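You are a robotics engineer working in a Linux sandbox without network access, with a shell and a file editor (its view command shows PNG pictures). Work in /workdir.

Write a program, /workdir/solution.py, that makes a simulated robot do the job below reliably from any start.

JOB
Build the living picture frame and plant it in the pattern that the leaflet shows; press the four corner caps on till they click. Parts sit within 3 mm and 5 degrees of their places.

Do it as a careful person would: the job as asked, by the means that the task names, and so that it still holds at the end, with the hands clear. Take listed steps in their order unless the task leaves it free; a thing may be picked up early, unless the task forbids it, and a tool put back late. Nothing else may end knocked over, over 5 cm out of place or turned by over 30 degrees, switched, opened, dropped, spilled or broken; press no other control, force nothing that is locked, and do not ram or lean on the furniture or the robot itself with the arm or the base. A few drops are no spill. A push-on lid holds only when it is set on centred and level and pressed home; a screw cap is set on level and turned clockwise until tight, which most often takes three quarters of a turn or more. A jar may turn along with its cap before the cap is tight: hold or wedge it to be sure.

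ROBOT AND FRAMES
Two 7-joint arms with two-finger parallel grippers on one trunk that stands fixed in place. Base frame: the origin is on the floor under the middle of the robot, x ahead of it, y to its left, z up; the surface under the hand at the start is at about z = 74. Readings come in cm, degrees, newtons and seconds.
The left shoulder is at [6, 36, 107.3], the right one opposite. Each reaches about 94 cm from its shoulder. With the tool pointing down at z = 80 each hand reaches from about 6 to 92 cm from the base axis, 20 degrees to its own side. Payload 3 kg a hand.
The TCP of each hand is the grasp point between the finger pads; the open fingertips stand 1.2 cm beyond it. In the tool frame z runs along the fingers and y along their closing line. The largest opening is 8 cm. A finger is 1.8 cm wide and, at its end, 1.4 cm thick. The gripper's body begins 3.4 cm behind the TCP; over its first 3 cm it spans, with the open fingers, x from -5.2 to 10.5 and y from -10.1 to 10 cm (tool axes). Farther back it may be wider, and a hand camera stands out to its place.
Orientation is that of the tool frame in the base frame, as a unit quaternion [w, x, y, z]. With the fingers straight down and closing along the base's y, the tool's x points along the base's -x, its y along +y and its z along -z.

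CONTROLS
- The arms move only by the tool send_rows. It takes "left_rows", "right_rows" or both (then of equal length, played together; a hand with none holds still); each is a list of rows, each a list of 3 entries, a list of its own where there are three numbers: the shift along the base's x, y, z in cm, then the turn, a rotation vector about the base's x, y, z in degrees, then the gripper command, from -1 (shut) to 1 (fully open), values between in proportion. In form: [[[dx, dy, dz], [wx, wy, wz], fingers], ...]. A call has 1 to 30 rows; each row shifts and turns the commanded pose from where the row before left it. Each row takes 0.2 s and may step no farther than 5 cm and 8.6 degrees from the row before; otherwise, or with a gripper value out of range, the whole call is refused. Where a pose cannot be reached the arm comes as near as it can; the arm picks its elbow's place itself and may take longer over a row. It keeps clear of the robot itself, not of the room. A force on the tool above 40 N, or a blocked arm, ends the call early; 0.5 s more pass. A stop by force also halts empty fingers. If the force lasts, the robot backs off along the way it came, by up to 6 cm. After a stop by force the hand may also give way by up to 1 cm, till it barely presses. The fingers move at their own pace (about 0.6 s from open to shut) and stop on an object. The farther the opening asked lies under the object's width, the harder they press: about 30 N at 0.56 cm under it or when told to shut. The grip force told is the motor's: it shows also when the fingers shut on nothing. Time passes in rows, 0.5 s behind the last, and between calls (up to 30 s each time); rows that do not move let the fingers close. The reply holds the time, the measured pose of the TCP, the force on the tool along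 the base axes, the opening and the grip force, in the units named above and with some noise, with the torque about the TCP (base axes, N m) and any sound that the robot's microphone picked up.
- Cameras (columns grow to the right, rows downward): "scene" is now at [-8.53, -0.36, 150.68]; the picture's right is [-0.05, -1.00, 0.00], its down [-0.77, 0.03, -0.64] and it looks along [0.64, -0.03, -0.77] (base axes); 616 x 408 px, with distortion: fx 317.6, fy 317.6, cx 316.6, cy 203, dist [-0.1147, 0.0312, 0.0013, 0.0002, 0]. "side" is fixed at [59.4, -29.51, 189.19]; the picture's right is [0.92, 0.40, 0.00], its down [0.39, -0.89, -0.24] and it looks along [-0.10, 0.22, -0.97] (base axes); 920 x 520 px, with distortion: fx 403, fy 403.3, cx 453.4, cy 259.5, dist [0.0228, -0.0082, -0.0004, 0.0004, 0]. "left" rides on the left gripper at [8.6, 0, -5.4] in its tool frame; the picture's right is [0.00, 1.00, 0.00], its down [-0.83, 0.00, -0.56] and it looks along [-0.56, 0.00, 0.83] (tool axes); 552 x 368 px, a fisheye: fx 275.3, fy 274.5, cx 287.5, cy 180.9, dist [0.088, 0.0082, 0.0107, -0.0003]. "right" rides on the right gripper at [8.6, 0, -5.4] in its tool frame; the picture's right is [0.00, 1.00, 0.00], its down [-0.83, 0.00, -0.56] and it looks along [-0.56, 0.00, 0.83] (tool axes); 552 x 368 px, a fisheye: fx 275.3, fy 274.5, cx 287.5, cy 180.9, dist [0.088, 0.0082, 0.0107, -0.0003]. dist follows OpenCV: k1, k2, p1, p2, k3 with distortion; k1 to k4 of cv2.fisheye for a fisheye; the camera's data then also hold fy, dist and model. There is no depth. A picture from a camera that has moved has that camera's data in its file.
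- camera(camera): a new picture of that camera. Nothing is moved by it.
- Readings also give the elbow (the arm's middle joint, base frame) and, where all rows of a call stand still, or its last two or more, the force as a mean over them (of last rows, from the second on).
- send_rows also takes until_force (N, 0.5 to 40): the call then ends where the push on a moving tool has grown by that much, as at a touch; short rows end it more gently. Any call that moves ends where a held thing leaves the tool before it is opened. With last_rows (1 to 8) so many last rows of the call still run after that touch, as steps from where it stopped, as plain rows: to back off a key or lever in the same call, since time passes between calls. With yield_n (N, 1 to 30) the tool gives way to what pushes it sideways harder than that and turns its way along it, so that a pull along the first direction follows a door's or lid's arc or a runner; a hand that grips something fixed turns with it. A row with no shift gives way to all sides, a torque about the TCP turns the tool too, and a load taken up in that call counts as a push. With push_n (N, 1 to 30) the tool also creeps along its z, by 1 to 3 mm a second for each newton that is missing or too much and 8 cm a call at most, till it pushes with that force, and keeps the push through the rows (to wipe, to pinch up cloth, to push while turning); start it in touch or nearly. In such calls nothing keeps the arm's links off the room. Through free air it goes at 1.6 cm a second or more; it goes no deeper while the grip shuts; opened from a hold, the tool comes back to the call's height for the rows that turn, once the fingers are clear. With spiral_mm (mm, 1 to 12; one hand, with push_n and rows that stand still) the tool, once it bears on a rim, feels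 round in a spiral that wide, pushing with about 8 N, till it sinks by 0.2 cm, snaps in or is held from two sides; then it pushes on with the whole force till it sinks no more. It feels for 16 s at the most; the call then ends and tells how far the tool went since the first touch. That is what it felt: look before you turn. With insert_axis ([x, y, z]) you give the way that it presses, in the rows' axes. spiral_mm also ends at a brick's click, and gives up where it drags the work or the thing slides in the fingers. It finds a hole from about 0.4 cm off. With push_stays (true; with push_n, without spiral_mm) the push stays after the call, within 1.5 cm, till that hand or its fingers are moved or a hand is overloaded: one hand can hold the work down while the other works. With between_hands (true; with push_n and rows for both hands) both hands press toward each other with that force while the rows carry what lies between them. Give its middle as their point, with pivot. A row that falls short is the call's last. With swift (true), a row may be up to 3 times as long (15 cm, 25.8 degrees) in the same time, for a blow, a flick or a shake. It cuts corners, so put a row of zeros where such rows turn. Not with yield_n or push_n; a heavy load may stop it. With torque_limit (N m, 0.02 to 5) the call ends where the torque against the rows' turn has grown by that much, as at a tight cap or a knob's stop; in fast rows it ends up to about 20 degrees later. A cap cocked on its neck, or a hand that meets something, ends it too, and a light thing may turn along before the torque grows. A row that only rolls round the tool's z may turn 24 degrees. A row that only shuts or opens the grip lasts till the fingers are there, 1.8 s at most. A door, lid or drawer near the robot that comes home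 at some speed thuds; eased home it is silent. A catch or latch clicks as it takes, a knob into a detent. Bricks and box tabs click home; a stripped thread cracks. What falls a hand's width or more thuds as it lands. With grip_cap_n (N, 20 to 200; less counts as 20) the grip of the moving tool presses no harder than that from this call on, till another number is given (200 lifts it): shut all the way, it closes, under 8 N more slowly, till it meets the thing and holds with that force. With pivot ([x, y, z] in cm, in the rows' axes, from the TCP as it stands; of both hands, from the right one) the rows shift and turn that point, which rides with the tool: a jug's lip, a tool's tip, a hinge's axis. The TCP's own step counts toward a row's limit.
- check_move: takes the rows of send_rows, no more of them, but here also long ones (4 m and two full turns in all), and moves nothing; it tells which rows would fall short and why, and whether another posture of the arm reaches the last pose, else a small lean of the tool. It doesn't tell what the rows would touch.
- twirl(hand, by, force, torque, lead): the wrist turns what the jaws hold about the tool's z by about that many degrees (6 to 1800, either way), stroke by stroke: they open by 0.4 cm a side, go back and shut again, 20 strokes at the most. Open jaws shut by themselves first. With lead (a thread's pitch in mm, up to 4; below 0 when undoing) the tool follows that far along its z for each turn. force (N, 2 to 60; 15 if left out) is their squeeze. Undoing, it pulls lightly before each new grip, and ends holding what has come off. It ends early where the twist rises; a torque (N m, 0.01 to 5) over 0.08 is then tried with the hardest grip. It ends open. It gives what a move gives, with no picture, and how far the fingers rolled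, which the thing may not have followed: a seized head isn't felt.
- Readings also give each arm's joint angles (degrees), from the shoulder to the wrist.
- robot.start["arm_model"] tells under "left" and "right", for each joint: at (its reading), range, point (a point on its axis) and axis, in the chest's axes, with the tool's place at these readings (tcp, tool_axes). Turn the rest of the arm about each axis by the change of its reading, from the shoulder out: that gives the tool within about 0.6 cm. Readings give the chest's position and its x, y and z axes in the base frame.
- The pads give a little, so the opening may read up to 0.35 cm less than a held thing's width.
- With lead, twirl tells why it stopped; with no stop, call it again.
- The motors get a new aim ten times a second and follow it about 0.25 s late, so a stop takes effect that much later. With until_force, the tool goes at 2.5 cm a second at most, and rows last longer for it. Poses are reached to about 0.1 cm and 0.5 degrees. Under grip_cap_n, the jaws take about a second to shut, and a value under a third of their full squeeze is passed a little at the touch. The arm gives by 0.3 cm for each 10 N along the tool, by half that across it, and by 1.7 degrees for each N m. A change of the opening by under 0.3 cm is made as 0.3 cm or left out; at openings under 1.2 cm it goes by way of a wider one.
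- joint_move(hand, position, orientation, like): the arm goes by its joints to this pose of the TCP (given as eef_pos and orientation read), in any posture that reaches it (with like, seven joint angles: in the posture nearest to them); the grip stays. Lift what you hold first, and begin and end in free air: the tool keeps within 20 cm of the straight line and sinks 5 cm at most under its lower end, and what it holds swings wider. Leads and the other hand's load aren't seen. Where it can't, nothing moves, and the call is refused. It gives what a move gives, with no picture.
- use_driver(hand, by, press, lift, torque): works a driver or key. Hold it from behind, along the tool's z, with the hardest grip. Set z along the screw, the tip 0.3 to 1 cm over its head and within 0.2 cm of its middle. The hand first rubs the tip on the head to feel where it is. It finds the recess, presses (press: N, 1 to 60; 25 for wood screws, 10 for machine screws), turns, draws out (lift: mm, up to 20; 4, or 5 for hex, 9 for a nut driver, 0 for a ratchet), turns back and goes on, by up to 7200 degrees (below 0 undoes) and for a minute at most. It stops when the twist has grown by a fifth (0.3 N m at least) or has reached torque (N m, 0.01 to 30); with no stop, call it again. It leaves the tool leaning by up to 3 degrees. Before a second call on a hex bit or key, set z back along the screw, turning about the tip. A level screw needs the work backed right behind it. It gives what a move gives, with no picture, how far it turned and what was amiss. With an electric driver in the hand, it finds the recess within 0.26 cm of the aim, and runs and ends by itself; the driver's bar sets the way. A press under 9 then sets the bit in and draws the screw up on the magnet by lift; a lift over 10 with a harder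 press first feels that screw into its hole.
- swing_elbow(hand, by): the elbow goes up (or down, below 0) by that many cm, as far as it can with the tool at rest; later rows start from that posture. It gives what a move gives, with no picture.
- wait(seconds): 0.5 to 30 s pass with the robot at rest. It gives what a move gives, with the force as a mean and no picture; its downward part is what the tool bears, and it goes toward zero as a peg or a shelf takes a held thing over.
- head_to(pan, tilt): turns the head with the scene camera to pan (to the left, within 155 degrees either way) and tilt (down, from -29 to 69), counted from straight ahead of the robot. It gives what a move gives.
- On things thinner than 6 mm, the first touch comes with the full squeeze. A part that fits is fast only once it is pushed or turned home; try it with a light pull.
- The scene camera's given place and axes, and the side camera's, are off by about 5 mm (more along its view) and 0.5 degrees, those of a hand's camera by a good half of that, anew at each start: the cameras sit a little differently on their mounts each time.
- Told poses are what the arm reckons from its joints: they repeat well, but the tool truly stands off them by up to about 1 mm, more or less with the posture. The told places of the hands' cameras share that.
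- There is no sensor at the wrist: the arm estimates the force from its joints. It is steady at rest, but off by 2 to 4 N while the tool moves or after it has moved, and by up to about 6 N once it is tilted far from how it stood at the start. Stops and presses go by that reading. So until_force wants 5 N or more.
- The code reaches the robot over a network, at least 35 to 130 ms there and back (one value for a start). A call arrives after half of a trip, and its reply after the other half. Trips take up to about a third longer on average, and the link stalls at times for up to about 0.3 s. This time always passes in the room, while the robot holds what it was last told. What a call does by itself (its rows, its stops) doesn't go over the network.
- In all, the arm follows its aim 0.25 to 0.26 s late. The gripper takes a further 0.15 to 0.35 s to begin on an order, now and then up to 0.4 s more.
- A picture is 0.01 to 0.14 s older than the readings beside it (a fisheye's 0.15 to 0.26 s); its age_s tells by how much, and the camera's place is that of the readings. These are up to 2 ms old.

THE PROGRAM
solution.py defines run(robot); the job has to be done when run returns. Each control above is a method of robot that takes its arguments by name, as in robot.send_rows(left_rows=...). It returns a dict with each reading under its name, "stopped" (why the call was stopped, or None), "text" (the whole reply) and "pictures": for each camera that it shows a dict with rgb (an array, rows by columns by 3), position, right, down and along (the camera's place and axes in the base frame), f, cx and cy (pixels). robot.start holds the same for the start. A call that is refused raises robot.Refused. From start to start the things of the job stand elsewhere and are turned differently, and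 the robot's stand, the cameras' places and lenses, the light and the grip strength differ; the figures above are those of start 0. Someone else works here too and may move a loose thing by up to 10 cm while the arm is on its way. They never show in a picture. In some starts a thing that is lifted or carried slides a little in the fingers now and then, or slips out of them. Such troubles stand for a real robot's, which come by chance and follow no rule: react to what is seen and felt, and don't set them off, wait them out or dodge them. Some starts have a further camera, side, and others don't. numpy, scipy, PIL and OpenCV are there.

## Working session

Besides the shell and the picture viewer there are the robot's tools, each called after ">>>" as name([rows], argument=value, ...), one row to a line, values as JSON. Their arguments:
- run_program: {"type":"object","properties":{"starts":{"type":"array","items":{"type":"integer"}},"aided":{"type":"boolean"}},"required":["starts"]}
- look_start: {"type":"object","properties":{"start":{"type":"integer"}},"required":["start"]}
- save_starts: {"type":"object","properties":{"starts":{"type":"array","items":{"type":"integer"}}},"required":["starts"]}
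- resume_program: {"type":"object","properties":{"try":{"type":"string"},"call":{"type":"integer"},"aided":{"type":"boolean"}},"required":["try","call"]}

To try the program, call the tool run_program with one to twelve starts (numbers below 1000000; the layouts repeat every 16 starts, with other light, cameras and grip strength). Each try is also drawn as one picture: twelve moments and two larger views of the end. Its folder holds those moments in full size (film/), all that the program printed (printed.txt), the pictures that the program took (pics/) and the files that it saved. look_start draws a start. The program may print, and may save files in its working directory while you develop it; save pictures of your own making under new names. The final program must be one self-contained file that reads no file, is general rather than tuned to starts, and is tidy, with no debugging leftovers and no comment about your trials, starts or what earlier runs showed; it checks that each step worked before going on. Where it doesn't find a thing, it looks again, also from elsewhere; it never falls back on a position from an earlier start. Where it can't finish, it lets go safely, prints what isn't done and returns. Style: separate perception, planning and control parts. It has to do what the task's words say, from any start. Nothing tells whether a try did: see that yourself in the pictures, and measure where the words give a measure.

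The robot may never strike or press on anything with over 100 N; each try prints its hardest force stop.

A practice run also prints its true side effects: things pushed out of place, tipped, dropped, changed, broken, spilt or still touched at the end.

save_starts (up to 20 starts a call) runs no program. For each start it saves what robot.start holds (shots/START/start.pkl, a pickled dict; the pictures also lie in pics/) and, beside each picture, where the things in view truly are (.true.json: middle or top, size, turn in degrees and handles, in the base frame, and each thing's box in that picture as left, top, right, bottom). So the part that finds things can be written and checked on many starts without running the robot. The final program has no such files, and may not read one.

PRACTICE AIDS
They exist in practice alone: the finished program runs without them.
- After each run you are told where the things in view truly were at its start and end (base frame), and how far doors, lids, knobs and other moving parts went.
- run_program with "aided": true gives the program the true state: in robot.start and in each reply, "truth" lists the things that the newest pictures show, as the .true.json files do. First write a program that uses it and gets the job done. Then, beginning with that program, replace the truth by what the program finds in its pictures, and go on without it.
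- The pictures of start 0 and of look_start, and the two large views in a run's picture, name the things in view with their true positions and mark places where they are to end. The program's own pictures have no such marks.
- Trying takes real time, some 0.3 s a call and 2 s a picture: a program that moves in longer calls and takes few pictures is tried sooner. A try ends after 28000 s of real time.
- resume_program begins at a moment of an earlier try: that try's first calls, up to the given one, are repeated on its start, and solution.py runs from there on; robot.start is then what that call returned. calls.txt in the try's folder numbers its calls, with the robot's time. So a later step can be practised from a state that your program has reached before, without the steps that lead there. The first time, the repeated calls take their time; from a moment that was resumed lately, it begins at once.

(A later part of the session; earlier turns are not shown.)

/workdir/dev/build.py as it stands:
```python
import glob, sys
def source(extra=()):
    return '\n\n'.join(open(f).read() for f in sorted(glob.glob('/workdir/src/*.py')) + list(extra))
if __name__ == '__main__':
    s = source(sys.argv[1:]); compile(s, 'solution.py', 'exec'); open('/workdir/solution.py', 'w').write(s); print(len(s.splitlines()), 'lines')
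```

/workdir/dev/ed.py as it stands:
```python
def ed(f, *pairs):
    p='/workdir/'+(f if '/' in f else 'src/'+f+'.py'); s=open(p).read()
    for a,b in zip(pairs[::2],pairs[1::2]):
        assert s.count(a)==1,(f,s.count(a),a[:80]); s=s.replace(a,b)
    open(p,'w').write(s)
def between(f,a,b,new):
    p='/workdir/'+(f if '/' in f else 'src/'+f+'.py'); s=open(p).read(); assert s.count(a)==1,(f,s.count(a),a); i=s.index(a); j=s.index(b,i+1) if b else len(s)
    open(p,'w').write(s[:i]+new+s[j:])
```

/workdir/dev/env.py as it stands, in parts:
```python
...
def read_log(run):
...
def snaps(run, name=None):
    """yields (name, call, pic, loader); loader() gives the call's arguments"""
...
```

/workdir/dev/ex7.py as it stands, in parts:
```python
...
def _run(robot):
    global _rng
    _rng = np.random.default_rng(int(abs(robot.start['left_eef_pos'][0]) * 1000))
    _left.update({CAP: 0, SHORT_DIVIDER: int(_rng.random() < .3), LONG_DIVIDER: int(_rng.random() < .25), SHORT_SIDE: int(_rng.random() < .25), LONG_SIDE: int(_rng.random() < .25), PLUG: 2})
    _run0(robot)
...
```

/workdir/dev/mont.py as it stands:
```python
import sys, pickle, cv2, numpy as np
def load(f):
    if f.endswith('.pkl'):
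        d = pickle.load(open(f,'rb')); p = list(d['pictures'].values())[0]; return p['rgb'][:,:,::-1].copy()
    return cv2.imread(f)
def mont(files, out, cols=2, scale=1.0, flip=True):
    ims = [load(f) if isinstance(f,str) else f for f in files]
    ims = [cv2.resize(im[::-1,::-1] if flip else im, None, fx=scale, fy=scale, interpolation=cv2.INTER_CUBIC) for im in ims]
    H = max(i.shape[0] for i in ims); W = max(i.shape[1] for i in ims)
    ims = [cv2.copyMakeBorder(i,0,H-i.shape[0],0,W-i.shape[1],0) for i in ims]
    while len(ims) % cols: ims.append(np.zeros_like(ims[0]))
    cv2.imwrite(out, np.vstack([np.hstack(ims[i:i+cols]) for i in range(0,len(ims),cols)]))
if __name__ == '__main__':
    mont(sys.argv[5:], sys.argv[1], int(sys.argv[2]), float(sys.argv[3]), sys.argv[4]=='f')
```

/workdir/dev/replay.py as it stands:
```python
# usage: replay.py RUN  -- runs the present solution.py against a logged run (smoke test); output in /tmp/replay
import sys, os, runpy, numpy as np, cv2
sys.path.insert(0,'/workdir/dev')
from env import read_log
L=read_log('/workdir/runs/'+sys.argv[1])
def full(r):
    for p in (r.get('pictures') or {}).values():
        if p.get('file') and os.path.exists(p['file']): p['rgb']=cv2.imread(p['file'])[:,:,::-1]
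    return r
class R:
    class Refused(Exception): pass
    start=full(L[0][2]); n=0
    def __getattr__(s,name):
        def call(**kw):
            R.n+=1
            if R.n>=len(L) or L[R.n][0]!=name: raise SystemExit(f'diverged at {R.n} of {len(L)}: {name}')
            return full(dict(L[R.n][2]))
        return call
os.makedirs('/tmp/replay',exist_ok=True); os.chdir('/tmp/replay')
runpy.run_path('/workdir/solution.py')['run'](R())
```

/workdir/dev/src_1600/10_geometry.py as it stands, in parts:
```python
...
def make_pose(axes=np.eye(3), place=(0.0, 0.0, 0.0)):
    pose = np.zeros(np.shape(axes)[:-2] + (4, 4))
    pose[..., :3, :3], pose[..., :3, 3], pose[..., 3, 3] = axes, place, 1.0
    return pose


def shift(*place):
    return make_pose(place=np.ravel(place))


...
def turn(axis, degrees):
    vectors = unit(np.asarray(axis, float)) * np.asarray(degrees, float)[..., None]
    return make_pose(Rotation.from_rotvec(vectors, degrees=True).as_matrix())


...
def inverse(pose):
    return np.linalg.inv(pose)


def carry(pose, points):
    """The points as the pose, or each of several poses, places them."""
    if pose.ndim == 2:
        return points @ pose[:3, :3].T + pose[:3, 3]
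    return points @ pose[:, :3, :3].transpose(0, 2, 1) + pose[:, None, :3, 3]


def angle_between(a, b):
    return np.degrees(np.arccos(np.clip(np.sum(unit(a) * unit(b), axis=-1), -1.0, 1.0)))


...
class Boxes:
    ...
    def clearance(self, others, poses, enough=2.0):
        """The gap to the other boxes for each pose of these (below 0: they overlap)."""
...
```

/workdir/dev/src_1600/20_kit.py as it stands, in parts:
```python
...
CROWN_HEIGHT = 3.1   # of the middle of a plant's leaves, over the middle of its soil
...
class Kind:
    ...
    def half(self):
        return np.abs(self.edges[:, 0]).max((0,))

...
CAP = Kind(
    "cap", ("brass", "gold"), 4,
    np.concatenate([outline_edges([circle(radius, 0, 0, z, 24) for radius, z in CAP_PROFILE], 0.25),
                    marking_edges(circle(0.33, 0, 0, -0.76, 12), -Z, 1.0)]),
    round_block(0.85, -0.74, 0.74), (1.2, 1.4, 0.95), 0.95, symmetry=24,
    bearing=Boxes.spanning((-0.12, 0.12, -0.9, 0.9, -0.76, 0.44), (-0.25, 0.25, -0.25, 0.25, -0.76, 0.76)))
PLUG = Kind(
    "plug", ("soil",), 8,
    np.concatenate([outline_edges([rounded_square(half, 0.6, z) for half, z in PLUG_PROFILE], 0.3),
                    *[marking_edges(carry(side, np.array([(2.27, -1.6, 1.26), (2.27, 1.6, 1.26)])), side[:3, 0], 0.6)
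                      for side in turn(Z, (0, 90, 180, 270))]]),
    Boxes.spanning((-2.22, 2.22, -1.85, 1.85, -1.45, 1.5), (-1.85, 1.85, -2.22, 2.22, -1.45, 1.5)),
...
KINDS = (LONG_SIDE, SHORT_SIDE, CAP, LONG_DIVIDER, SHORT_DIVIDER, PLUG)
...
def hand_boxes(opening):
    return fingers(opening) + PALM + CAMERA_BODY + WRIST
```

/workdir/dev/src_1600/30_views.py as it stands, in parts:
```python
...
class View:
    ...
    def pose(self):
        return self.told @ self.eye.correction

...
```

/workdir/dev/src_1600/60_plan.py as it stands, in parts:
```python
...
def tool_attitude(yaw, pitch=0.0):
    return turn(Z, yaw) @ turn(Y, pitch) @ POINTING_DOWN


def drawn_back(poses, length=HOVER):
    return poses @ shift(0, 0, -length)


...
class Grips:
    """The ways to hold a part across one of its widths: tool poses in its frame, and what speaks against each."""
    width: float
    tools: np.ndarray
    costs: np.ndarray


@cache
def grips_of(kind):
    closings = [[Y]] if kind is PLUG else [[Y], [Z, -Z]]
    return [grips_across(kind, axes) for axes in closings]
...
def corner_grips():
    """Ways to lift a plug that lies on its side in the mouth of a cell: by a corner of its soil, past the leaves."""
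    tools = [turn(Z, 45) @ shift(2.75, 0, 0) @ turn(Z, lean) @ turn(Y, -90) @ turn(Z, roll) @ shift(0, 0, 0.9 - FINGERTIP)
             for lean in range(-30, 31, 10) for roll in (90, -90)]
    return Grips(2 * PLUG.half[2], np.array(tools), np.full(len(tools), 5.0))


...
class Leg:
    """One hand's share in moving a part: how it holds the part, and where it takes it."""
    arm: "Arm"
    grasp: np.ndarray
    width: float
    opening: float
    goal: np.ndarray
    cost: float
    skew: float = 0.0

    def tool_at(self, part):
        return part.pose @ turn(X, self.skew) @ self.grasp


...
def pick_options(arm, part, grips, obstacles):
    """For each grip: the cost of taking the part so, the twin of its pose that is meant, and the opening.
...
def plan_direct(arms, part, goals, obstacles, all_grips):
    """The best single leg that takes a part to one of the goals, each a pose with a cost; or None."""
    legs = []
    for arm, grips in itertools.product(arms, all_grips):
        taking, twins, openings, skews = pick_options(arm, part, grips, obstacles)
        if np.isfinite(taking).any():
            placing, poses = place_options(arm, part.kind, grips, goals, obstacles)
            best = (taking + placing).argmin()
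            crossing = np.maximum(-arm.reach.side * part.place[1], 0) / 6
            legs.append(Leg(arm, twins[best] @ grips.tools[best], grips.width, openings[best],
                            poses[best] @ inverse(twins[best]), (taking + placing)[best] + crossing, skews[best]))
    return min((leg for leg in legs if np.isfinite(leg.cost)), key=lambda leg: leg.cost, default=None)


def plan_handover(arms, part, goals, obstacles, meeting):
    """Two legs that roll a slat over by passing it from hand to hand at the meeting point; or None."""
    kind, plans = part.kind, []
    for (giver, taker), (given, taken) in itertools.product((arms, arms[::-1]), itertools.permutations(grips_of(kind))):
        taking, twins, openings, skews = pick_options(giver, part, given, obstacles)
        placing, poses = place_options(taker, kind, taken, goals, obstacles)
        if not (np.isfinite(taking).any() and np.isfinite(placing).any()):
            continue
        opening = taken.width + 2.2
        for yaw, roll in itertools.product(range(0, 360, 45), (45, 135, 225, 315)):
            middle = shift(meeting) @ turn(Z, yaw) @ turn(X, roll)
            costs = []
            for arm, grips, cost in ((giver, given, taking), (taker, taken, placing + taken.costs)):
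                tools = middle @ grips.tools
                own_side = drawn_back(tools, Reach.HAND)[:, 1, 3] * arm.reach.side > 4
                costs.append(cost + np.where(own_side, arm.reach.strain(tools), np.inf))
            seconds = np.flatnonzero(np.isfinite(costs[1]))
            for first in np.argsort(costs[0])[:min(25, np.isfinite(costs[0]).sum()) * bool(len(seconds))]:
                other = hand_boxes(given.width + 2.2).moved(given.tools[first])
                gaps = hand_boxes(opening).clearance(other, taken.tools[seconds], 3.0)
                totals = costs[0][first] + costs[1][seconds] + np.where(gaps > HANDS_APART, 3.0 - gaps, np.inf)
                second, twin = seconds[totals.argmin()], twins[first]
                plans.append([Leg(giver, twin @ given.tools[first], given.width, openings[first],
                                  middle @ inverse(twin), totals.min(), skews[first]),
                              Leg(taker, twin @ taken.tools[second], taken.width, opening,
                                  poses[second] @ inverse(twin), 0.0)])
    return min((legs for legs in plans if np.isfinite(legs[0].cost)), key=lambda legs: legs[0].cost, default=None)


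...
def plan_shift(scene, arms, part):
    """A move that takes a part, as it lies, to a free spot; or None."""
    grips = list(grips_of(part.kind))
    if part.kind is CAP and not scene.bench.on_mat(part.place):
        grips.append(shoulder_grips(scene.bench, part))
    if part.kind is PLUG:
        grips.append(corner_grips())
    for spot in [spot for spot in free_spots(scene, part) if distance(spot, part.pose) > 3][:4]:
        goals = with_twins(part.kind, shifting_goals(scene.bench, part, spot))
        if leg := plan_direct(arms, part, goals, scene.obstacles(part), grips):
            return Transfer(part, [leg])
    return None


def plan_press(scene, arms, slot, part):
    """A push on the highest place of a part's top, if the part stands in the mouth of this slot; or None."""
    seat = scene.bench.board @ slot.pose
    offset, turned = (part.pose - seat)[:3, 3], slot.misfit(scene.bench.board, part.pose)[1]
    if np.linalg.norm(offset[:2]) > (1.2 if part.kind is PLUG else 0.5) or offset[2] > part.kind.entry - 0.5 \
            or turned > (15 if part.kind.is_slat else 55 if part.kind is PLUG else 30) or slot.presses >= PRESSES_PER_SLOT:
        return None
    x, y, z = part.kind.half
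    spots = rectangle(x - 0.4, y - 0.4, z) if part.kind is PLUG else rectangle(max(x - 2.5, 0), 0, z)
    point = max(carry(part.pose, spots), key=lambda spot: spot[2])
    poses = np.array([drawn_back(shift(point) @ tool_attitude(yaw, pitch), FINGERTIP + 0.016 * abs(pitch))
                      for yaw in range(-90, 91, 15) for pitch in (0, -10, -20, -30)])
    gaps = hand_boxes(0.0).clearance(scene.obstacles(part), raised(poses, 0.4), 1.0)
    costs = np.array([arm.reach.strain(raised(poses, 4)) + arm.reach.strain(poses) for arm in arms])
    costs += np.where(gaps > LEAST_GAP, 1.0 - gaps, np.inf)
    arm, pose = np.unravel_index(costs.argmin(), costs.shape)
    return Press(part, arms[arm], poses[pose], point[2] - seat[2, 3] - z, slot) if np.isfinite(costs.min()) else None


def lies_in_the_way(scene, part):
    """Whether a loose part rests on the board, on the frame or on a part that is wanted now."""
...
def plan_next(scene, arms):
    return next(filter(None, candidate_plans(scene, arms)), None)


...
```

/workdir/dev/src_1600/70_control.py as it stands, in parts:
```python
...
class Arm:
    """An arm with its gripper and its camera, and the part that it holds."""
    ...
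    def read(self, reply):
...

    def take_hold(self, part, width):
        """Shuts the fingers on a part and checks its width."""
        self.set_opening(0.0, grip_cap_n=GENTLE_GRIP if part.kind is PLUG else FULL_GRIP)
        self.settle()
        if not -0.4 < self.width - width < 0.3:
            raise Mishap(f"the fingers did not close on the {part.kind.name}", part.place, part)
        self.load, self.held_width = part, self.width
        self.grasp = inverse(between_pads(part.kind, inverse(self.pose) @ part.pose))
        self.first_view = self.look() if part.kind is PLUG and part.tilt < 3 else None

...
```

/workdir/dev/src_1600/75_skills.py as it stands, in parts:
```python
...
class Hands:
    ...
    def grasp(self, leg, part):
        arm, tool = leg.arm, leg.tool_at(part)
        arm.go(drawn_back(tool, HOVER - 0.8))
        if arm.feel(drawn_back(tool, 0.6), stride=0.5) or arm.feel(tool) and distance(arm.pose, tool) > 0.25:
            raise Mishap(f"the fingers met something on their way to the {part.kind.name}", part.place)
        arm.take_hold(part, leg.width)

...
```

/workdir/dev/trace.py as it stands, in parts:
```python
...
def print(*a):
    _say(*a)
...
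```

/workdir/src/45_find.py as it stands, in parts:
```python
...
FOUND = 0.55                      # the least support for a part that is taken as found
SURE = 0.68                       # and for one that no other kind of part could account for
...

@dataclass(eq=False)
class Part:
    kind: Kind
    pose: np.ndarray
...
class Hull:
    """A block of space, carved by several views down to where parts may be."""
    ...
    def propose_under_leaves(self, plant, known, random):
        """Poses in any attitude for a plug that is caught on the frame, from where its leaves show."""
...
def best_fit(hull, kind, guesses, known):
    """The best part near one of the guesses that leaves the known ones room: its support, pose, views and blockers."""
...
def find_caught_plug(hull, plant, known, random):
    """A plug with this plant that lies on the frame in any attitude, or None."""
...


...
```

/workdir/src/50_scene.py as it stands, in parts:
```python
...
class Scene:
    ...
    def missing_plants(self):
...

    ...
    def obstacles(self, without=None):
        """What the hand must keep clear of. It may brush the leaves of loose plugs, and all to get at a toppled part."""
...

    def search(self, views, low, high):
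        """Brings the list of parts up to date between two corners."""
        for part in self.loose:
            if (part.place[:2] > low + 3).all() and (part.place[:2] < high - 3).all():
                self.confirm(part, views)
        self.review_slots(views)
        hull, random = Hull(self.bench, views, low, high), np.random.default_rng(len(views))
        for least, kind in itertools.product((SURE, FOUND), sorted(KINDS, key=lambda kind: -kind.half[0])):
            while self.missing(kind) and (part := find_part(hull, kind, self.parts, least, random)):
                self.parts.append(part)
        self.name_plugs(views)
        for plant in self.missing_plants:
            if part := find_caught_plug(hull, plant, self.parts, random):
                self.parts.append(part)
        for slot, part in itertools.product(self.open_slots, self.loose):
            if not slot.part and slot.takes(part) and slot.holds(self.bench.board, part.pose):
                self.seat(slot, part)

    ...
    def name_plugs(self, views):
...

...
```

View /tmp/a.png

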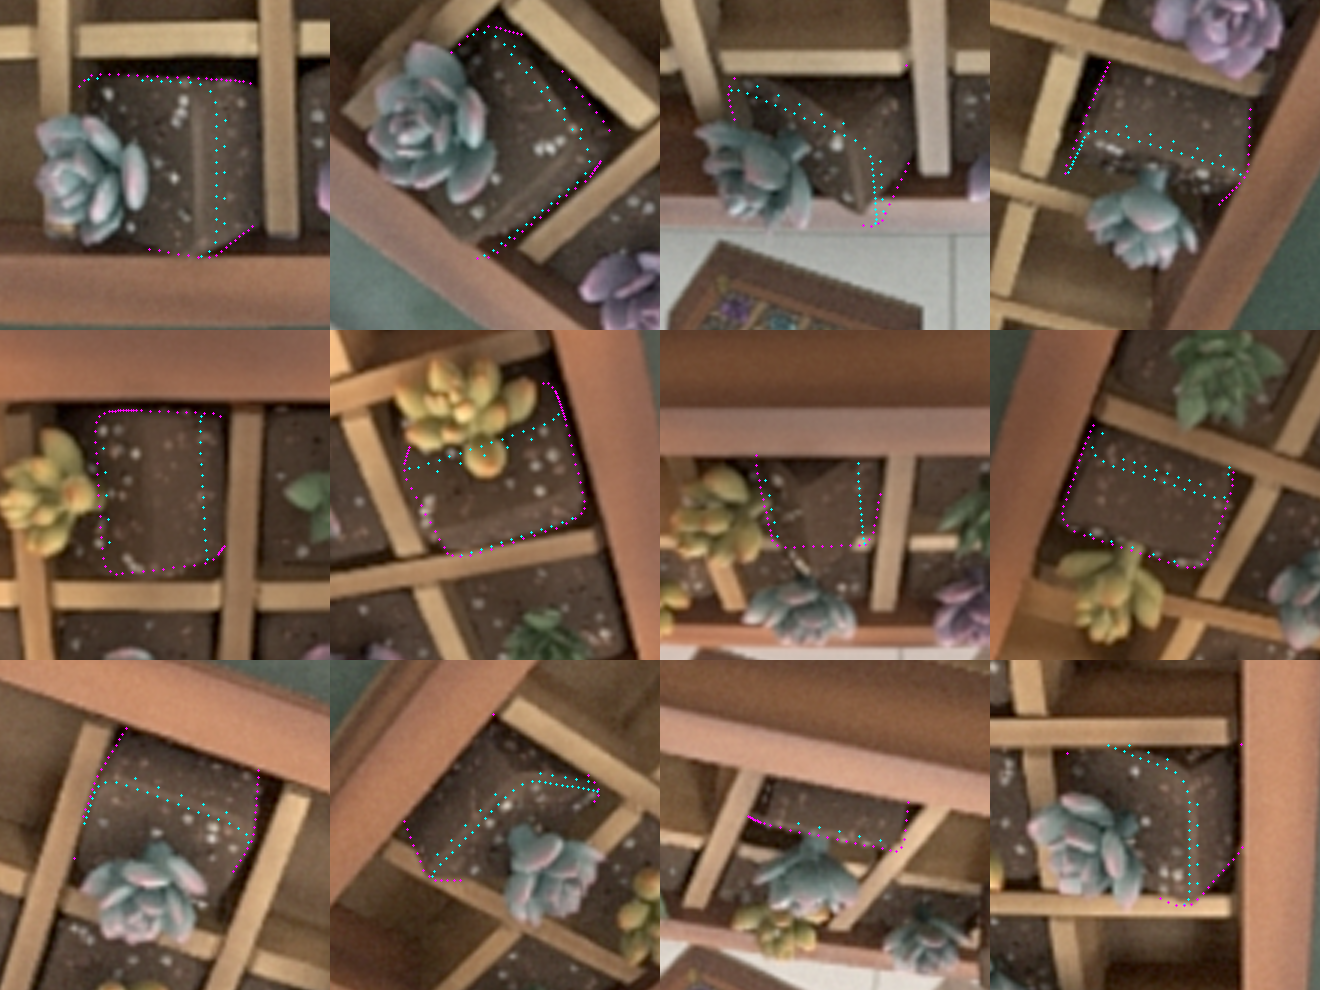

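```bash
cd /workdir; cat > dev/u14.py <<'EOF'
from env import *
import sys
for a in sys.argv[1:]:
    run,pic=a.split(':'); pic=int(pic)
    L=read_log(run); pics=[r for n,kw,r in L if n=='camera']
    for n,c,p,ld in snaps(run,'search'):
        if p!=pic: continue
        sc,views,lo,hi=ld(); h=Hull(sc.bench,views,lo,hi); plant=sc.missing_plants[0]
        T=[t for v in views for t in pics[v.pic-1].get('truth') or [] if 'plug' in t['name']]
        G=h.propose_under_leaves(plant,sc.parts,np.random.default_rng(4)); crown=carry(G[0],Z*CROWN_HEIGHT)
        t=min(T,key=lambda t:np.linalg.norm(crown-t['centre'])); R=[]
        for i,g in enumerate(G):
            s,q,_,_=best_fit(h,PLUG,[g],sc.parts)
            if q is not None: R.append((round(s,2),i,round(float(np.linalg.norm(carry(q,Z*CROWN_HEIGHT)-crown)),2),round(float(np.linalg.norm(carry(q,Z*1.43)-t['centre'])),2),round(Part(PLUG,q).tilt)))
        print(run,p,plant,'true tilt',t['tilt'],'crown',carry(inverse(sc.bench.board),crown).round(1),'tc',carry(inverse(sc.bench.board),np.array(t['centre'])).round(1),sorted(R)[::-1][:6],flush=True)
EOF
(python3 dev/u14.py 034_start77:76 034_start78:155 034_start76:114 034_start76:118 034_start76:147 034_start76:161 034_start76:203  > /tmp/o1 2>&1 &
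python3 dev/u14.py 033_start64:107 033_start64:133 033_start65:134 033_start66:131  033_start68:141 033_start68:172 033_start70:178 033_start72:105 > /tmp/o2 2>&1; wait); cat /tmp/o1 /tmp/o2
```

```text
034_start77 76 blue true tilt 40 crown [3.4 1.2 4.8] tc [3.1 2.3 3.5] [(0.75, 12, 0.24, 0.08, 41), (0.75, 4, 0.29, 0.1, 41), (0.66, 5, 1.03, 0.34, 63), (0.66, 3, 1.11, 0.34, 65), (0.36, 36, 0.71, 2.05, 93), (0.36, 10, 0.66, 1.3, 86)]
034_start78 155 gold true tilt 50 crown [-2.9  1.   4.8] tc [-2.9  1.9  3.6] [(0.74, 2, 0.35, 0.11, 50), (0.73, 4, 0.67, 0.25, 56), (0.73, 0, 0.72, 0.27, 58), (0.7, 13, 0.49, 0.32, 49), (0.6, 11, 0.32, 0.45, 50), (0.59, 10, 0.72, 0.3, 59)]
034_start76 114 blue true tilt 34 crown [-1.4 -3.1  4.8] tc [-2.3 -3.1  3.4] [(0.7, 0, 0.03, 0.09, 38), (0.6, 3, 0.73, 0.54, 32), (0.56, 14, 1.07, 0.55, 25), (0.37, 42, 1.07, 1.35, 115), (0.33, 23, 0.67, 1.68, 91), (0.29, 39, 0.83, 1.6, 106)]
034_start76 118 blue true tilt 34 crown [-1.7 -3.3  5.2] tc [-2.3 -3.1  3.4] [(0.7, 2, 0.46, 0.17, 36), (0.67, 3, 0.25, 0.26, 25), (0.51, 22, 1.06, 0.88, 7), (0.43, 12, 1.16, 0.63, 30), (0.24, 47, 0.54, 2.98, 121), (0.23, 35, 0.79, 1.8, 110)]
034_start76 147 blue true tilt 33 crown [-1.5 -3.   4.8] tc [-2.4 -3.1  3.4] [(0.59, 16, 0.5, 0.28, 26), (0.57, 10, 0.48, 0.18, 24), (0.56, 12, 0.13, 0.09, 34), (0.51, 38, 0.18, 0.25, 30), (0.29, 25, 0.81, 2.11, 103), (0.27, 46, 0.39, 1.99, 122)]
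Traceback (most recent call last):
  File "/workdir/dev/u14.py", line 10, in <module>
    G=h.propose_under_leaves(plant,sc.parts,np.random.default_rng(4)); crown=carry(G[0],Z*CROWN_HEIGHT)
                                                                                   ~^^^
IndexError: list index out of range
033_start64 107 gold true tilt 44 crown [ 2.3 -4.7  4.8] tc [ 2.6 -3.8  3.4] [(0.77, 26, 0.44, 0.16, 46), (0.72, 9, 0.63, 0.1, 49), (0.69, 3, 0.65, 0.11, 51), (0.66, 14, 0.8, 0.16, 53), (0.64, 0, 1.23, 0.34, 64), (0.56, 4, 0.53, 0.23, 53)]
033_start64 133 blue true tilt 65 crown [-4.  -5.1  5.6] tc [-3.4 -4.1  5. ] [(0.75, 1, 0.31, 0.1, 65), (0.74, 19, 0.28, 0.11, 66), (0.73, 14, 0.29, 0.11, 65), (0.71, 4, 0.46, 0.24, 69), (0.59, 9, 0.35, 0.22, 64), (0.56, 7, 0.38, 0.21, 62)]
033_start65 134 gold true tilt 44 crown [0.1 3.9 8. ] tc [0.  5.1 6.9] [(0.75, 22, 0.19, 0.15, 44), (0.75, 6, 0.17, 0.16, 45), (0.75, 4, 0.18, 0.16, 45), (0.62, 18, 0.39, 0.39, 45), (0.49, 2, 0.71, 0.21, 68), (0.47, 9, 0.68, 0.2, 53)]
033_start66 131 blue true tilt 74 crown [-3.  -5.6  6. ] tc [-2.7 -4.   4.7] [(0.66, 8, 0.74, 0.14, 74), (0.66, 5, 0.74, 0.12, 74), (0.66, 1, 0.74, 0.12, 74), (0.5, 4, 0.42, 0.45, 73), (0.46, 13, 0.88, 0.54, 37), (0.43, 2, 0.85, 0.76, 92)]
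033_start68 141 blue true tilt 85 crown [-0.8 -4.3  6.4] tc [-2.1 -3.   5.3] [(0.63, 1, 0.82, 0.18, 83), (0.6, 0, 0.69, 0.3, 83), (0.56, 2, 0.57, 0.4, 82), (0.53, 12, 0.61, 0.23, 79), (0.46, 5, 0.43, 0.65, 72), (0.43, 8, 0.62, 0.82, 68)]
033_start68 172 blue true tilt 91 crown [-1.6 -4.9  5.6] tc [-2.4 -3.5  4.6] [(0.49, 7, 0.44, 0.79, 85), (0.49, 2, 0.46, 0.5, 86), (0.47, 3, 0.35, 0.59, 86), (0.46, 17, 0.9, 0.87, 57), (0.46, 15, 0.91, 0.98, 60), (0.45, 5, 0.36, 0.64, 90)]
033_start70 178 purple true tilt 40 crown [2.4 7.2 8. ] tc [1.9 6.  7.2] [(0.72, 24, 0.94, 0.15, 41), (0.69, 40, 0.94, 0.08, 40), (0.68, 31, 1.03, 0.13, 40), (0.61, 18, 0.81, 0.24, 49), (0.59, 14, 0.68, 0.04, 51), (0.52, 8, 0.14, 0.6, 46)]
033_start72 105 purple true tilt 83 crown [2.8 4.9 5.2] tc [3.1 6.4 4.5] [(0.81, 9, 0.55, 0.07, 84), (0.81, 7, 0.58, 0.07, 84), (0.81, 4, 0.55, 0.07, 84), (0.81, 2, 0.55, 0.07, 84), (0.81, 0, 0.54, 0.07, 84), (0.8, 6, 0.57, 0.08, 84)]
```

```bash
cd /workdir; cat > /tmp/e.py <<'EOF'
import sys; sys.path.insert(0,'/workdir/dev')
from ed import *
ed('50_scene',
'''        for least, kind in itertools.product((SURE, FOUND), sorted(KINDS, key=lambda kind: -kind.half[0])):
''','''        for plant in self.missing_plants if any(slot.done for slot in self.slots) else ():
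            if part := find_caught_plug(hull, plant, self.parts, random):
                self.parts.append(part)
        for least, kind in itertools.product((SURE, FOUND), sorted(KINDS, key=lambda kind: -kind.half[0])):
''',
'''        self.name_plugs(views)
        for plant in self.missing_plants:
            if part := find_caught_plug(hull, plant, self.parts, random):
                self.parts.append(part)
''','''        self.name_plugs(views)
''')
ed('60_plan',
'''    costs: np.ndarray


@cache
def grips_of''','''    costs: np.ndarray
    slack: float = 0.0      # how much narrower than that the part may turn out to be


@cache
def grips_of''',
'''@dataclass(eq=False)
class Leg:
''','''def crown_grips():
    """Ways to lift a plug by its plant, for one that is so far down in a cell that the fingers cannot get at its soil."""
    leans, backs = np.array(list(itertools.product(range(-90, 91, 15), (0.2, 0.5, 0.8)))).T
    tools = [shift(0, 0, CROWN_HEIGHT) @ drawn_back(tool_attitude(0, lean), back) for lean, back in zip(leans, backs)]
    return Grips(3.7, np.array(tools), 12.0 + backs, slack=1.0)


@dataclass(eq=False)
class Leg:
''',
'''    grasp: np.ndarray
    width: float
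    opening: float
''','''    grasp: np.ndarray
    grips: Grips
    opening: float
''',
'''grips.tools[best], grips.width, openings[best],''','''grips.tools[best], grips, openings[best],''',
'''given.tools[first], given.width, openings[first],''','''given.tools[first], given, openings[first],''',
'''taken.tools[second], taken.width, opening,''','''taken.tools[second], taken, opening,''',
'''        grips.append(corner_grips())
''','''        grips += [corner_grips(), crown_grips()]
''',
'''turned > (15 if part.kind.is_slat else 55 if part.kind is PLUG else 30) or''','''turned > (30 if part.kind is CAP else 15) or''')
ed('70_control',
'''    def take_hold(self, part, width):''','''    def take_hold(self, part, grips):''',
'''        if not -0.4 < self.width - width < 0.3:''','''        if not -0.4 - grips.slack < self.width - grips.width < 0.3:''')
ed('75_skills','arm.take_hold(part, leg.width)','arm.take_hold(part, leg.grips)')
EOF
python3 /tmp/e.py; grep -n "\.width" dev/trace.py | head; grep -n "leg\.\|Leg" dev/trace.py | head
cat > dev/u15.py <<'EOF'
from env import *
import sys
class R_:
    def __init__(s,st): s.start=st
def leg(l, part):
    a, b, r = l.tool_at(part), l.goal @ l.grasp, l.arm.reach
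    return f'{l.arm.name[0]} w{l.grips.width:.1f} c{l.cost:.1f} o{l.opening:.1f} g{l.grasp[:3,3].round(1).tolist()} tilt {angle_between(a[:3,2],-Z):.0f}>{angle_between(b[:3,2],-Z):.0f} goal t{Part(PLUG,l.goal).tilt:.0f}'
for a in sys.argv[1:]:
    run,pic=a.split(':'); pic=int(pic)
    sc,views,lo,hi=[ld for n,c,p,ld in snaps(run,'search') if p==pic][-1](); old=list(sc.parts); sc.search(views,lo,hi)
    rob=R_(read_log(run)[0][2]); arms=[Arm(rob,'left'),Arm(rob,'right')]
    new=[p for p in sc.parts if p not in old]; t0=time.time()
    pl=plan_next(sc,arms)
    print(run,pic,[(p.plant,carry(inverse(sc.bench.board),p.place).round(1).tolist(),round(p.tilt)) for p in new],'->',None if pl is None else (type(pl).__name__,pl.part.plant,pl.part in new,pl.slot is not None,[leg(l,pl.part) for l in getattr(pl,'legs',[])]),'%.0fs'%(time.time()-t0),flush=True)
EOF
(python3 dev/u15.py 034_start77:76 034_start78:155 034_start76:114 034_start76:118 034_start76:147 034_start76:161 034_start76:203  > /tmp/o1 2>&1 &
python3 dev/u15.py 033_start64:107 033_start64:133 033_start64:171 033_start65:134 033_start66:131  033_start68:141 033_start68:172 033_start70:178 033_start72:105 > /tmp/o2 2>&1; wait); cat /tmp/o1 /tmp/o2
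```

```text
59:def _tag(v, b, t, a): v.pic, v.args = _R.pics, (a.pose[:3, 3].tolist(), a.width)
68:_wrap(Arm, 'take_hold', after=lambda r, b, t, a, p, w: _say('  hold %.2f' % a.width))
034_start77 76 [('blue', [3.1, 3.2, 2.5], 41)] -> ('Transfer', 'blue', True, False, ['l w3.7 c15.5 o5.9 g[0.4, -0.0, 3.8] tilt 11>30 goal t0']) 2s
034_start78 155 [('gold', [-2.7, 3.1, 2.7], 50)] -> ('Transfer', 'blue', False, True, ['l w4.5 c2.7 o6.7 g[-0.3, 0.0, 1.8] tilt 10>10 goal t0']) 3s
034_start76 114 [('blue', [-3.3, -3.1, 2.4], 38)] -> ('Transfer', 'gold', False, False, ['l w3.7 c12.3 o5.9 g[-0.0, 0.0, 3.3] tilt 1>0 goal t0']) 2s
034_start76 118 [('blue', [-3.2, -3.1, 2.4], 36), ('gold', [-0.1, 6.0, 5.0], 4)] -> ('Transfer', 'gold', True, False, ['l w3.7 c12.3 o5.9 g[0.0, 0.0, 3.3] tilt 4>0 goal t0']) 2s
034_start76 147 [('blue', [-3.1, -3.0, 2.4], 26), ('gold', [-0.1, 6.1, 4.9], 1)] -> ('Transfer', 'gold', True, False, ['r w4.5 c9.2 o6.7 g[-0.0, -2.1, 1.1] tilt 39>40 goal t0']) 1s
034_start76 161 [('blue', [-3.3, -3.0, 2.4], 36), ('gold', [-0.2, 6.0, 5.0], 0)] -> ('Transfer', 'gold', True, False, ['l w3.7 c12.3 o5.9 g[-0.0, -0.0, 3.3] tilt 0>0 goal t0']) 3s
034_start76 203 [('blue', [-3.3, -3.1, 2.4], 43)] -> ('Transfer', 'blue', True, False, ['r w3.7 c16.3 o4.4 g[0.0, 0.4, 3.8] tilt 13>30 goal t0']) 3s
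033_start64 107 [('gold', [2.7, -2.6, 2.3], 46)] -> ('Transfer', 'gold', True, False, ['r w3.7 c16.4 o5.9 g[0.0, 0.7, 3.5] tilt 15>30 goal t90']) 2s
033_start64 133 [('blue', [-2.8, -2.8, 4.4], 65)] -> ('Transfer', 'blue', True, False, ['r w3.0 c9.2 o4.3 g[2.2, 2.1, -0.0] tilt 31>25 goal t90']) 2s
033_start64 171 [('blue', [-2.8, -2.4, 4.4], 80)] -> ('Transfer', 'blue', True, False, ['r w3.0 c8.2 o5.2 g[-2.2, -2.1, -0.0] tilt 30>25 goal t90']) 2s
033_start65 134 [('gold', [-0.2, 6.2, 5.8], 44)] -> ('Transfer', 'gold', True, True, ['l w4.5 c2.8 o6.7 g[0.6, -0.0, 1.8] tilt 24>20 goal t0']) 0s
033_start66 131 [('blue', [-2.5, -2.6, 4.4], 74)] -> ('Transfer', 'blue', True, False, ['l w3.0 c7.8 o4.3 g[-2.2, -2.0, -0.0] tilt 30>15 goal t90']) 2s
033_start68 141 [('blue', [-2.7, -1.7, 5.3], 83)] -> ('Transfer', 'blue', True, False, ['l w3.0 c7.9 o5.2 g[-2.2, -2.0, -0.0] tilt 37>15 goal t90']) 2s
033_start68 172 [] -> ('Transfer', 'purple', False, True, ['r w4.5 c0.7 o6.7 g[-0.0, 0.0, 1.8] tilt 0>0 goal t0']) 0s
033_start70 178 [('purple', [2.0, 5.1, 6.3], 41)] -> ('Transfer', 'purple', True, True, ['l w4.5 c2.8 o6.7 g[-0.0, -0.3, 1.8] tilt 31>10 goal t0']) 0s
033_start72 105 [('purple', [3.1, 7.9, 4.3], 84)] -> ('Transfer', 'purple', True, False, ['l w3.0 c6.3 o5.2 g[-2.0, 2.2, -0.0] tilt 22>15 goal t90']) 1s
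```

```bash
cd /workdir; grep -n "otherwise" -B8 runs/034_start76/trace.txt | cut -c1-220 | head -60; cat dev/trace.py
```

```text
244-[744 p132 1182s] PLAN 0.0s blue plug [64.1, -6.8, 78.4] t31 -> blue plug at x -2.9, y -2.9 of the board PRESS
245-[760 p136 1218s]   board [-0.  0.  0.] 0.89 [0.26 0.8  0.11]
246-[760 p136 1218s]   among 4.7s [ 0.01  0.   -0.  ]
247-[760 p136 1218s]   examine False 4 [-0.21  0.02 -0.01] [0.21 0.48]
248-[760 p136 1218s]   examine False 4 [-0.18 -0.04 -0.  ] [0.19 0.12]
249-[760 p136 1218s] search 6.2s dropped ['gold plug [67.2, 2.3, 81.0] t3'] new ['blue plug [64.1, -6.8, 78.4] t31', 'gold plug [67.2, 2.3, 81.0] t1'] missing [] MB 285
250-[760 p136 1218s] PLAN 0.7s gold plug [67.2, 2.3, 81.0] t1 -> None r c8.9 o6.7 k0 g[-2.1, 0.0, 1.1] yaw -63>135 tilt 39>40
251-[763 p137 1235s]   track True [-0.07  0.04  0.05  1.07 -2.04 -1.73] sup 0.74
252:[763 p137 1235s] Mishap: the plug lies otherwise than planned for.
253-[764 p137 1236s] PLAN 0.8s gold plug [67.2, 2.2, 81.1] t2 -> None r c8.6 o6.7 k0 g[-1.8, 0.0, 1.3] yaw -65>135 tilt 31>30
254-[767 p138 1240s]   track True [ 0.09  0.01  0.07 -0.08 -1.11  3.14] sup 0.74
255:[767 p138 1240s] Mishap: the plug lies otherwise than planned for.
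# ---- development tracer (never part of the final file)
import pickle as _pickle, time as _time, resource as _resource, traceback as _traceback
np.set_printoptions(precision=2, suppress=True, linewidth=200)
class _Logged:
    def __init__(s, robot):
        s.r, s.start, s.Refused, s.n, s.pics, s.t, s.truth = robot, robot.start, robot.Refused, 0, 0, 0.0, None
        s.f = open('log.pkl', 'wb') if 'REPLAY' not in globals() else None
        s.dump(('start', {}, robot.start))
    def dump(s, e):
        r = {k: v for k, v in e[2].items() if k != 'text'}; r['text'] = '\n'.join(l for l in e[2].get('text', '').splitlines() if 'heard' in l or e[0] == 'check_move')
        if 'pictures' in r: r['pictures'] = {c: {k: v for k, v in p.items() if k != 'rgb'} for c, p in r['pictures'].items()}
        if s.f: _pickle.dump((e[0], e[1], r), s.f); s.f.flush()
    def __getattr__(s, name):
        def call(**kw):
            r = getattr(s.r, name)(**kw); s.n += 1; s.pics += name == 'camera'; s.t = r.get('time', s.t)
            if name == 'camera': s.truth = r.get('truth')
            s.dump((name, kw, r))
            if 'spiral_mm' in kw: _say('  spiral', r.get('stopped'), [l for l in r['text'].splitlines() if not l.startswith(('left_', 'right_', 'chest', 'head', 'time'))])
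            heard = [l for l in r.get('text', '').splitlines() if 'heard' in l]
            if heard or (r.get('stopped') and 'as much as was asked' not in r['stopped']): _say('!!', heard, r.get('stopped'))
            return r
        return call
_R = None; _J = None
import builtins as _b, sys as _sys
_out = open('trace.txt', 'w') if 'REPLAY' not in globals() else _sys.stdout
def _say(*a): _b.print('[%d p%d %.0fs]' % (_R.n, _R.pics, _R.t), *a, file=_out, flush=True)
def print(*a):
    _say(*a)
    if not str(a[0]).startswith('Mishap'): _b.print(str(a[0])[:110])
def _six(p): return np.r_[p[:3, 3], rotation_vector(p)]
class _P(_pickle.Pickler):
    def persistent_id(s, o):
        if isinstance(o, type) and o in (Scene, Bench, Part, Slot, Boxes): return ('class', o.__name__)
        if isinstance(o, Kind): return ('kind', o.name)
        if isinstance(o, View): return ('view', o.pic, o.args, o.eye.correction.tolist(), o.eye.mat_colour.tolist())
_snaps = open('snaps.pkl', 'wb')
def _keep(name, *a):
    import io; b = io.BytesIO(); _P(b).dump(a); _pickle.dump((name, _R.n, _R.pics, b.getvalue()), _snaps); _snaps.flush()
def _wrap(owner, name, before=None, after=None):
    get, put = (owner.get, owner.__setitem__) if isinstance(owner, dict) else (lambda n: getattr(owner, n), lambda n, v: setattr(owner, n, v))
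    f = get(name)
    def g(*a, **k):
        t = _time.process_time(); b = before(*a, **k) if before else None
        r = f(*a, **k)
        if after: after(r, b, _time.process_time() - t, *a, **k)
        return r
    put(name, g)
def _leg(l, part):
    a, b, r = l.tool_at(part), l.goal @ l.grasp, l.arm.reach
    return f'{l.arm.name[0]} c{l.cost:.1f} o{l.opening:.1f} k{l.skew:.0f} g{l.grasp[:3,3].round(1).tolist()} yaw {r.yaw_and_roll(a)[0]:.0f}>{r.yaw_and_roll(b)[0]:.0f} tilt {angle_between(a[:3,2],-Z):.0f}>{angle_between(b[:3,2],-Z):.0f}'
def _part(p): return f'{p.plant} {p.kind.name} {p.place.round(1).tolist()} t{p.tilt:.0f}'.strip()
_G = globals()
_wrap(_G, 'calibrate_on_board', after=lambda r, b, t, g, v, **k: _say('cal', None if r is None else _six(r), _six(v[0].eye.correction), len(v)))
_wrap(_G, 'measure_mat', after=lambda r, *a: _say('mat', r))
_wrap(_G, 'read_pattern', after=lambda r, *a: _say('pattern', r))
def _plan(r): return [None] if r is None else [_part(r.part), '->', r.slot, *([_leg(l, r.part) for l in r.legs] if isinstance(r, Transfer) else ['PRESS'])]
_wrap(_G, 'plan_next', after=lambda r, b, t, *a: _say('PLAN %.1fs' % t, *_plan(r)))
_wrap(_G, 'plan_next', lambda s, arms: _keep('plan', s))
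def _tag(v, b, t, a): v.pic, v.args = _R.pics, (a.pose[:3, 3].tolist(), a.width)
_wrap(Arm, 'look', after=_tag)
for _n in ('search', 'track', 'track_held', 'board_in', 'board_among', 'examine', 'stranger_near'): _wrap(Scene, _n, lambda *a, _n=_n: _keep(_n, *a))
_wrap(Scene, 'board_among', after=lambda r, b, t, s, v, bd: _say('  among %.1fs' % t, None if r is None else _six(inverse(bd) @ r)[[0, 1, 5]]))
_wrap(Scene, 'search', lambda s, *a: list(s.parts), lambda r, b, t, s, *a: _say('search %.1fs' % t, 'dropped', [_part(p) for p in b if p not in s.parts], 'new', [_part(p) for p in s.parts if p not in b], 'missing', [k.name for k in KINDS if s.missing(k)], 'MB', _resource.getrusage(0).ru_maxrss // 1024))
_wrap(Scene, 'track', lambda s, p, *a: p.pose, lambda r, b, t, s, p, v, *a: _say('  track', r, _six(inverse(b) @ p.pose), 'sup %.2f' % agreement(p.kind, p.pose, [v], s.blockers(p))))
_wrap(Scene, 'track_held', lambda s, p, *a: p.pose, lambda r, b, t, s, p, v, bl, *u: _say('  held', _six(inverse(v.tool) @ p.pose @ inverse(b) @ v.tool), 'sup %.2f' % agreement(p.kind, p.pose, [v], bl.grown(-.05))))
_wrap(Scene, 'board_in', after=lambda r, b, t, s, v, bd, u=Boxes(): _say('  board', None if r is None else _six(inverse(bd) @ r)[[0, 1, 5]], '%.2f' % agreement(s.assembly, bd if r is None else r, v, u + boxes_of(p for p in s.parts if p in s.loose or not p.kind.is_slat).grown(.25)), _six(inverse(s.bench.site) @ s.bench.board)[[0, 1, 5]]))
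_wrap(Scene, 'examine', after=lambda r, b, t, s, slot, p, v, bd: _say('  examine', r, len(v), (p.pose - bd @ slot.pose)[:3, 3], np.array(slot.misfit(bd, p.pose))))
_wrap(Arm, 'take_hold', after=lambda r, b, t, a, p, w: _say('  hold %.2f' % a.width))
_wrap(Hands, 'line_up', after=lambda r, b, t, h, a, *x: _say('  lined', (a.load.pose - r)[:2, 3], rotation_vector(a.load.pose @ inverse(r))))
_wrap(Hands, 'lower_into', after=lambda r, b, t, h, a, g, *x, **k: _say('  rise %.2f' % a.rise_over(g), (a.load.pose - g)[:2, 3], 'F', a.force))
_wrap(_G, 'speck_drift', after=lambda r, *a: _say('  drift %.1f' % r))
_wrap(Arm, 'unwind', after=lambda r, b, t, a, g: _say('  unwind', a.name, a.winding))
_wrap(Arm, 'raise_elbow', lambda a: a.winding, lambda r, b, t, a: _say('  elbow', a.name, b, a.winding))
_wrap(Hands, 'touch_board', after=lambda r, *a: _say('touch', r))
_run = run
def run(robot):
    global _R
    _R = _Logged(robot)
    try:
        _run(_R)
        if 'truth' in robot.start: _R.camera(camera='scene')
    except Exception as e:
        _say(_traceback.format_exc()); _b.print('CRASH', repr(e)[:150])
    finally: _say('END cpu %.0f' % _time.process_time(), 'MB', _resource.getrusage(0).ru_maxrss // 1024)
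```

```bash
cd /workdir; cat > /tmp/t.py <<'EOF'
import sys; sys.path.insert(0,'/workdir/dev'); sys.argv=sys.argv[:1]
from u15 import *
run,pic='034_start78',155
sc,views,lo,hi=[ld for n,c,p,ld in snaps(run,'search') if p==pic][-1](); old=list(sc.parts); sc.search(views,lo,hi)
rob=R_(read_log(run)[0][2]); arms=[Arm(rob,'left'),Arm(rob,'right')]
part=[p for p in sc.parts if p not in old][0]; g=crown_grips(); ob=sc.obstacles(part)
print(carry(inverse(sc.bench.board),carry(part.pose,Z*CROWN_HEIGHT)), sc.bench.board[:3,3], lies_in_the_way(sc,part))
tools=((part.pose@PLUG.twins)[:,None]@g.tools).reshape(-1,4,4); tools=tools[tools[:,2,2]<-.57]
gap=hand_boxes(4.4).clearance(ob,tools,1.0)
for t,x in sorted(zip(tools,gap),key=lambda e:-e[1])[:8]: print(round(x,2),carry(inverse(sc.bench.board),t[:3,3]),t[:3,2],t[:3,1])
for a in arms: print(pick_options(a,part,g,ob)[0].min())
EOF
python3 /tmp/t.py
```

```text
[-2.82  0.67  4.64] [67.25  0.58 76.01] True
-0.17 [-2.88  0.59  5.43] [ 0.08  0.1  -0.99] [1.   0.04 0.09]
-0.17 [-2.88  0.59  5.43] [ 0.08  0.1  -0.99] [-1.   -0.04 -0.09]
-0.23 [-2.89  0.8   5.42] [ 0.09 -0.17 -0.98] [-1.   -0.04 -0.09]
-0.23 [-2.89  0.8   5.42] [ 0.09 -0.17 -0.98] [1.   0.04 0.09]
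-0.38 [-2.87  0.39  5.38] [ 0.07  0.35 -0.93] [1.   0.04 0.09]
-0.38 [-2.87  0.39  5.38] [ 0.07  0.35 -0.93] [-1.   -0.04 -0.09]
-0.43 [-2.89  1.    5.36] [ 0.09 -0.41 -0.91] [1.   0.04 0.09]
-0.43 [-2.89  1.    5.36] [ 0.09 -0.41 -0.91] [-1.   -0.04 -0.09]
inf
inf
```

```bash
cd /workdir; cat > /tmp/e.py <<'EOF'
import sys; sys.path.insert(0,'/workdir/dev')
from ed import *
between('60_plan','def crown_grips','@dataclass','''def crown_grips():
    """Ways to lift a plug by its plant, for one so far down in a cell that the fingers cannot get at its soil."""
    leans, rolls, backs = np.array(list(itertools.product(range(-90, 91, 15), (0, 10, -10), (0.2, 0.5, 0.8)))).T
    tools = shift(0, 0, CROWN_HEIGHT) @ tool_attitude(0, leans) @ turn(X, rolls) @ make_pose(place=np.outer(backs, -Z))
    return Grips(3.7, tools, 12.0 + backs + 0.1 * np.abs(rolls), slack=1.0)


''')
ed('10_geometry','''    pose = np.zeros(np.shape(axes)[:-2] + (4, 4))
''','''    pose = np.zeros(max(np.shape(axes)[:-2], np.shape(place)[:-1], key=len) + (4, 4))
''')
EOF
python3 /tmp/e.py; python3 /tmp/t.py; python3 dev/u15.py 034_start78:155 034_start76:203 033_start64:107
```

```text
[-2.82  0.67  4.64] [67.25  0.58 76.01] True
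0.38 [-2.74  0.6   5.43] [-0.09  0.09 -0.99] [ 0.99  0.05 -0.09]
0.38 [-2.74  0.6   5.43] [-0.09  0.09 -0.99] [-0.99 -0.05  0.09]
0.31 [-2.75  0.8   5.42] [-0.08 -0.17 -0.98] [-1.   -0.01  0.09]
0.31 [-2.75  0.8   5.42] [-0.08 -0.17 -0.98] [ 1.    0.01 -0.09]
0.15 [-2.73  0.4   5.39] [-0.11  0.34 -0.94] [ 0.99  0.1  -0.08]
0.15 [-2.73  0.4   5.39] [-0.11  0.34 -0.94] [-0.99 -0.1   0.08]
0.09 [-2.75  1.    5.36] [-0.08 -0.41 -0.91] [ 1.   -0.04 -0.07]
0.09 [-2.75  1.    5.36] [-0.08 -0.41 -0.91] [-1.    0.04  0.07]
14.7826785068338
14.8250558359688
034_start78 155 [('gold', [-2.7, 3.1, 2.7], 50)] -> ('Transfer', 'gold', True, False, ['l w3.7 c17.0 o5.0 g[-0.1, -0.7, 3.5] tilt 11>31 goal t90']) 3s
034_start76 203 [('blue', [-3.3, -3.1, 2.4], 43)] -> ('Transfer', 'blue', True, False, ['r w3.7 c16.3 o4.4 g[0.0, 0.4, 3.8] tilt 13>30 goal t0']) 4s
033_start64 107 [('gold', [2.7, -2.6, 2.3], 46)] -> ('Transfer', 'gold', True, False, ['r w3.7 c16.4 o5.9 g[0.0, 0.7, 3.5] tilt 15>30 goal t90']) 3s
```

```bash
cd /workdir; python3 - <<'EOF'
s=open('dev/ex7.py').read()
i=s.index('    _left.update('); j=s.index('\n',i)
s=s[:i]+'    _left.update({PLUG: 3})'+s[j:]
open('dev/ex11.py','w').write(s.replace('2200','2300'))
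EOF
python3 dev/build.py dev/trace.py; python3 dev/lint.py; timeout 500 python3 dev/replay.py 032_start60 2>&1 | tail -3; python3 dev/build.py dev/trace.py dev/ex11.py
```

```text
2626 lines
unknown attrs set()
unused set()
unused local seat_cap {'slot'}
diverged at 427 of 656: send_rows
2657 lines
```

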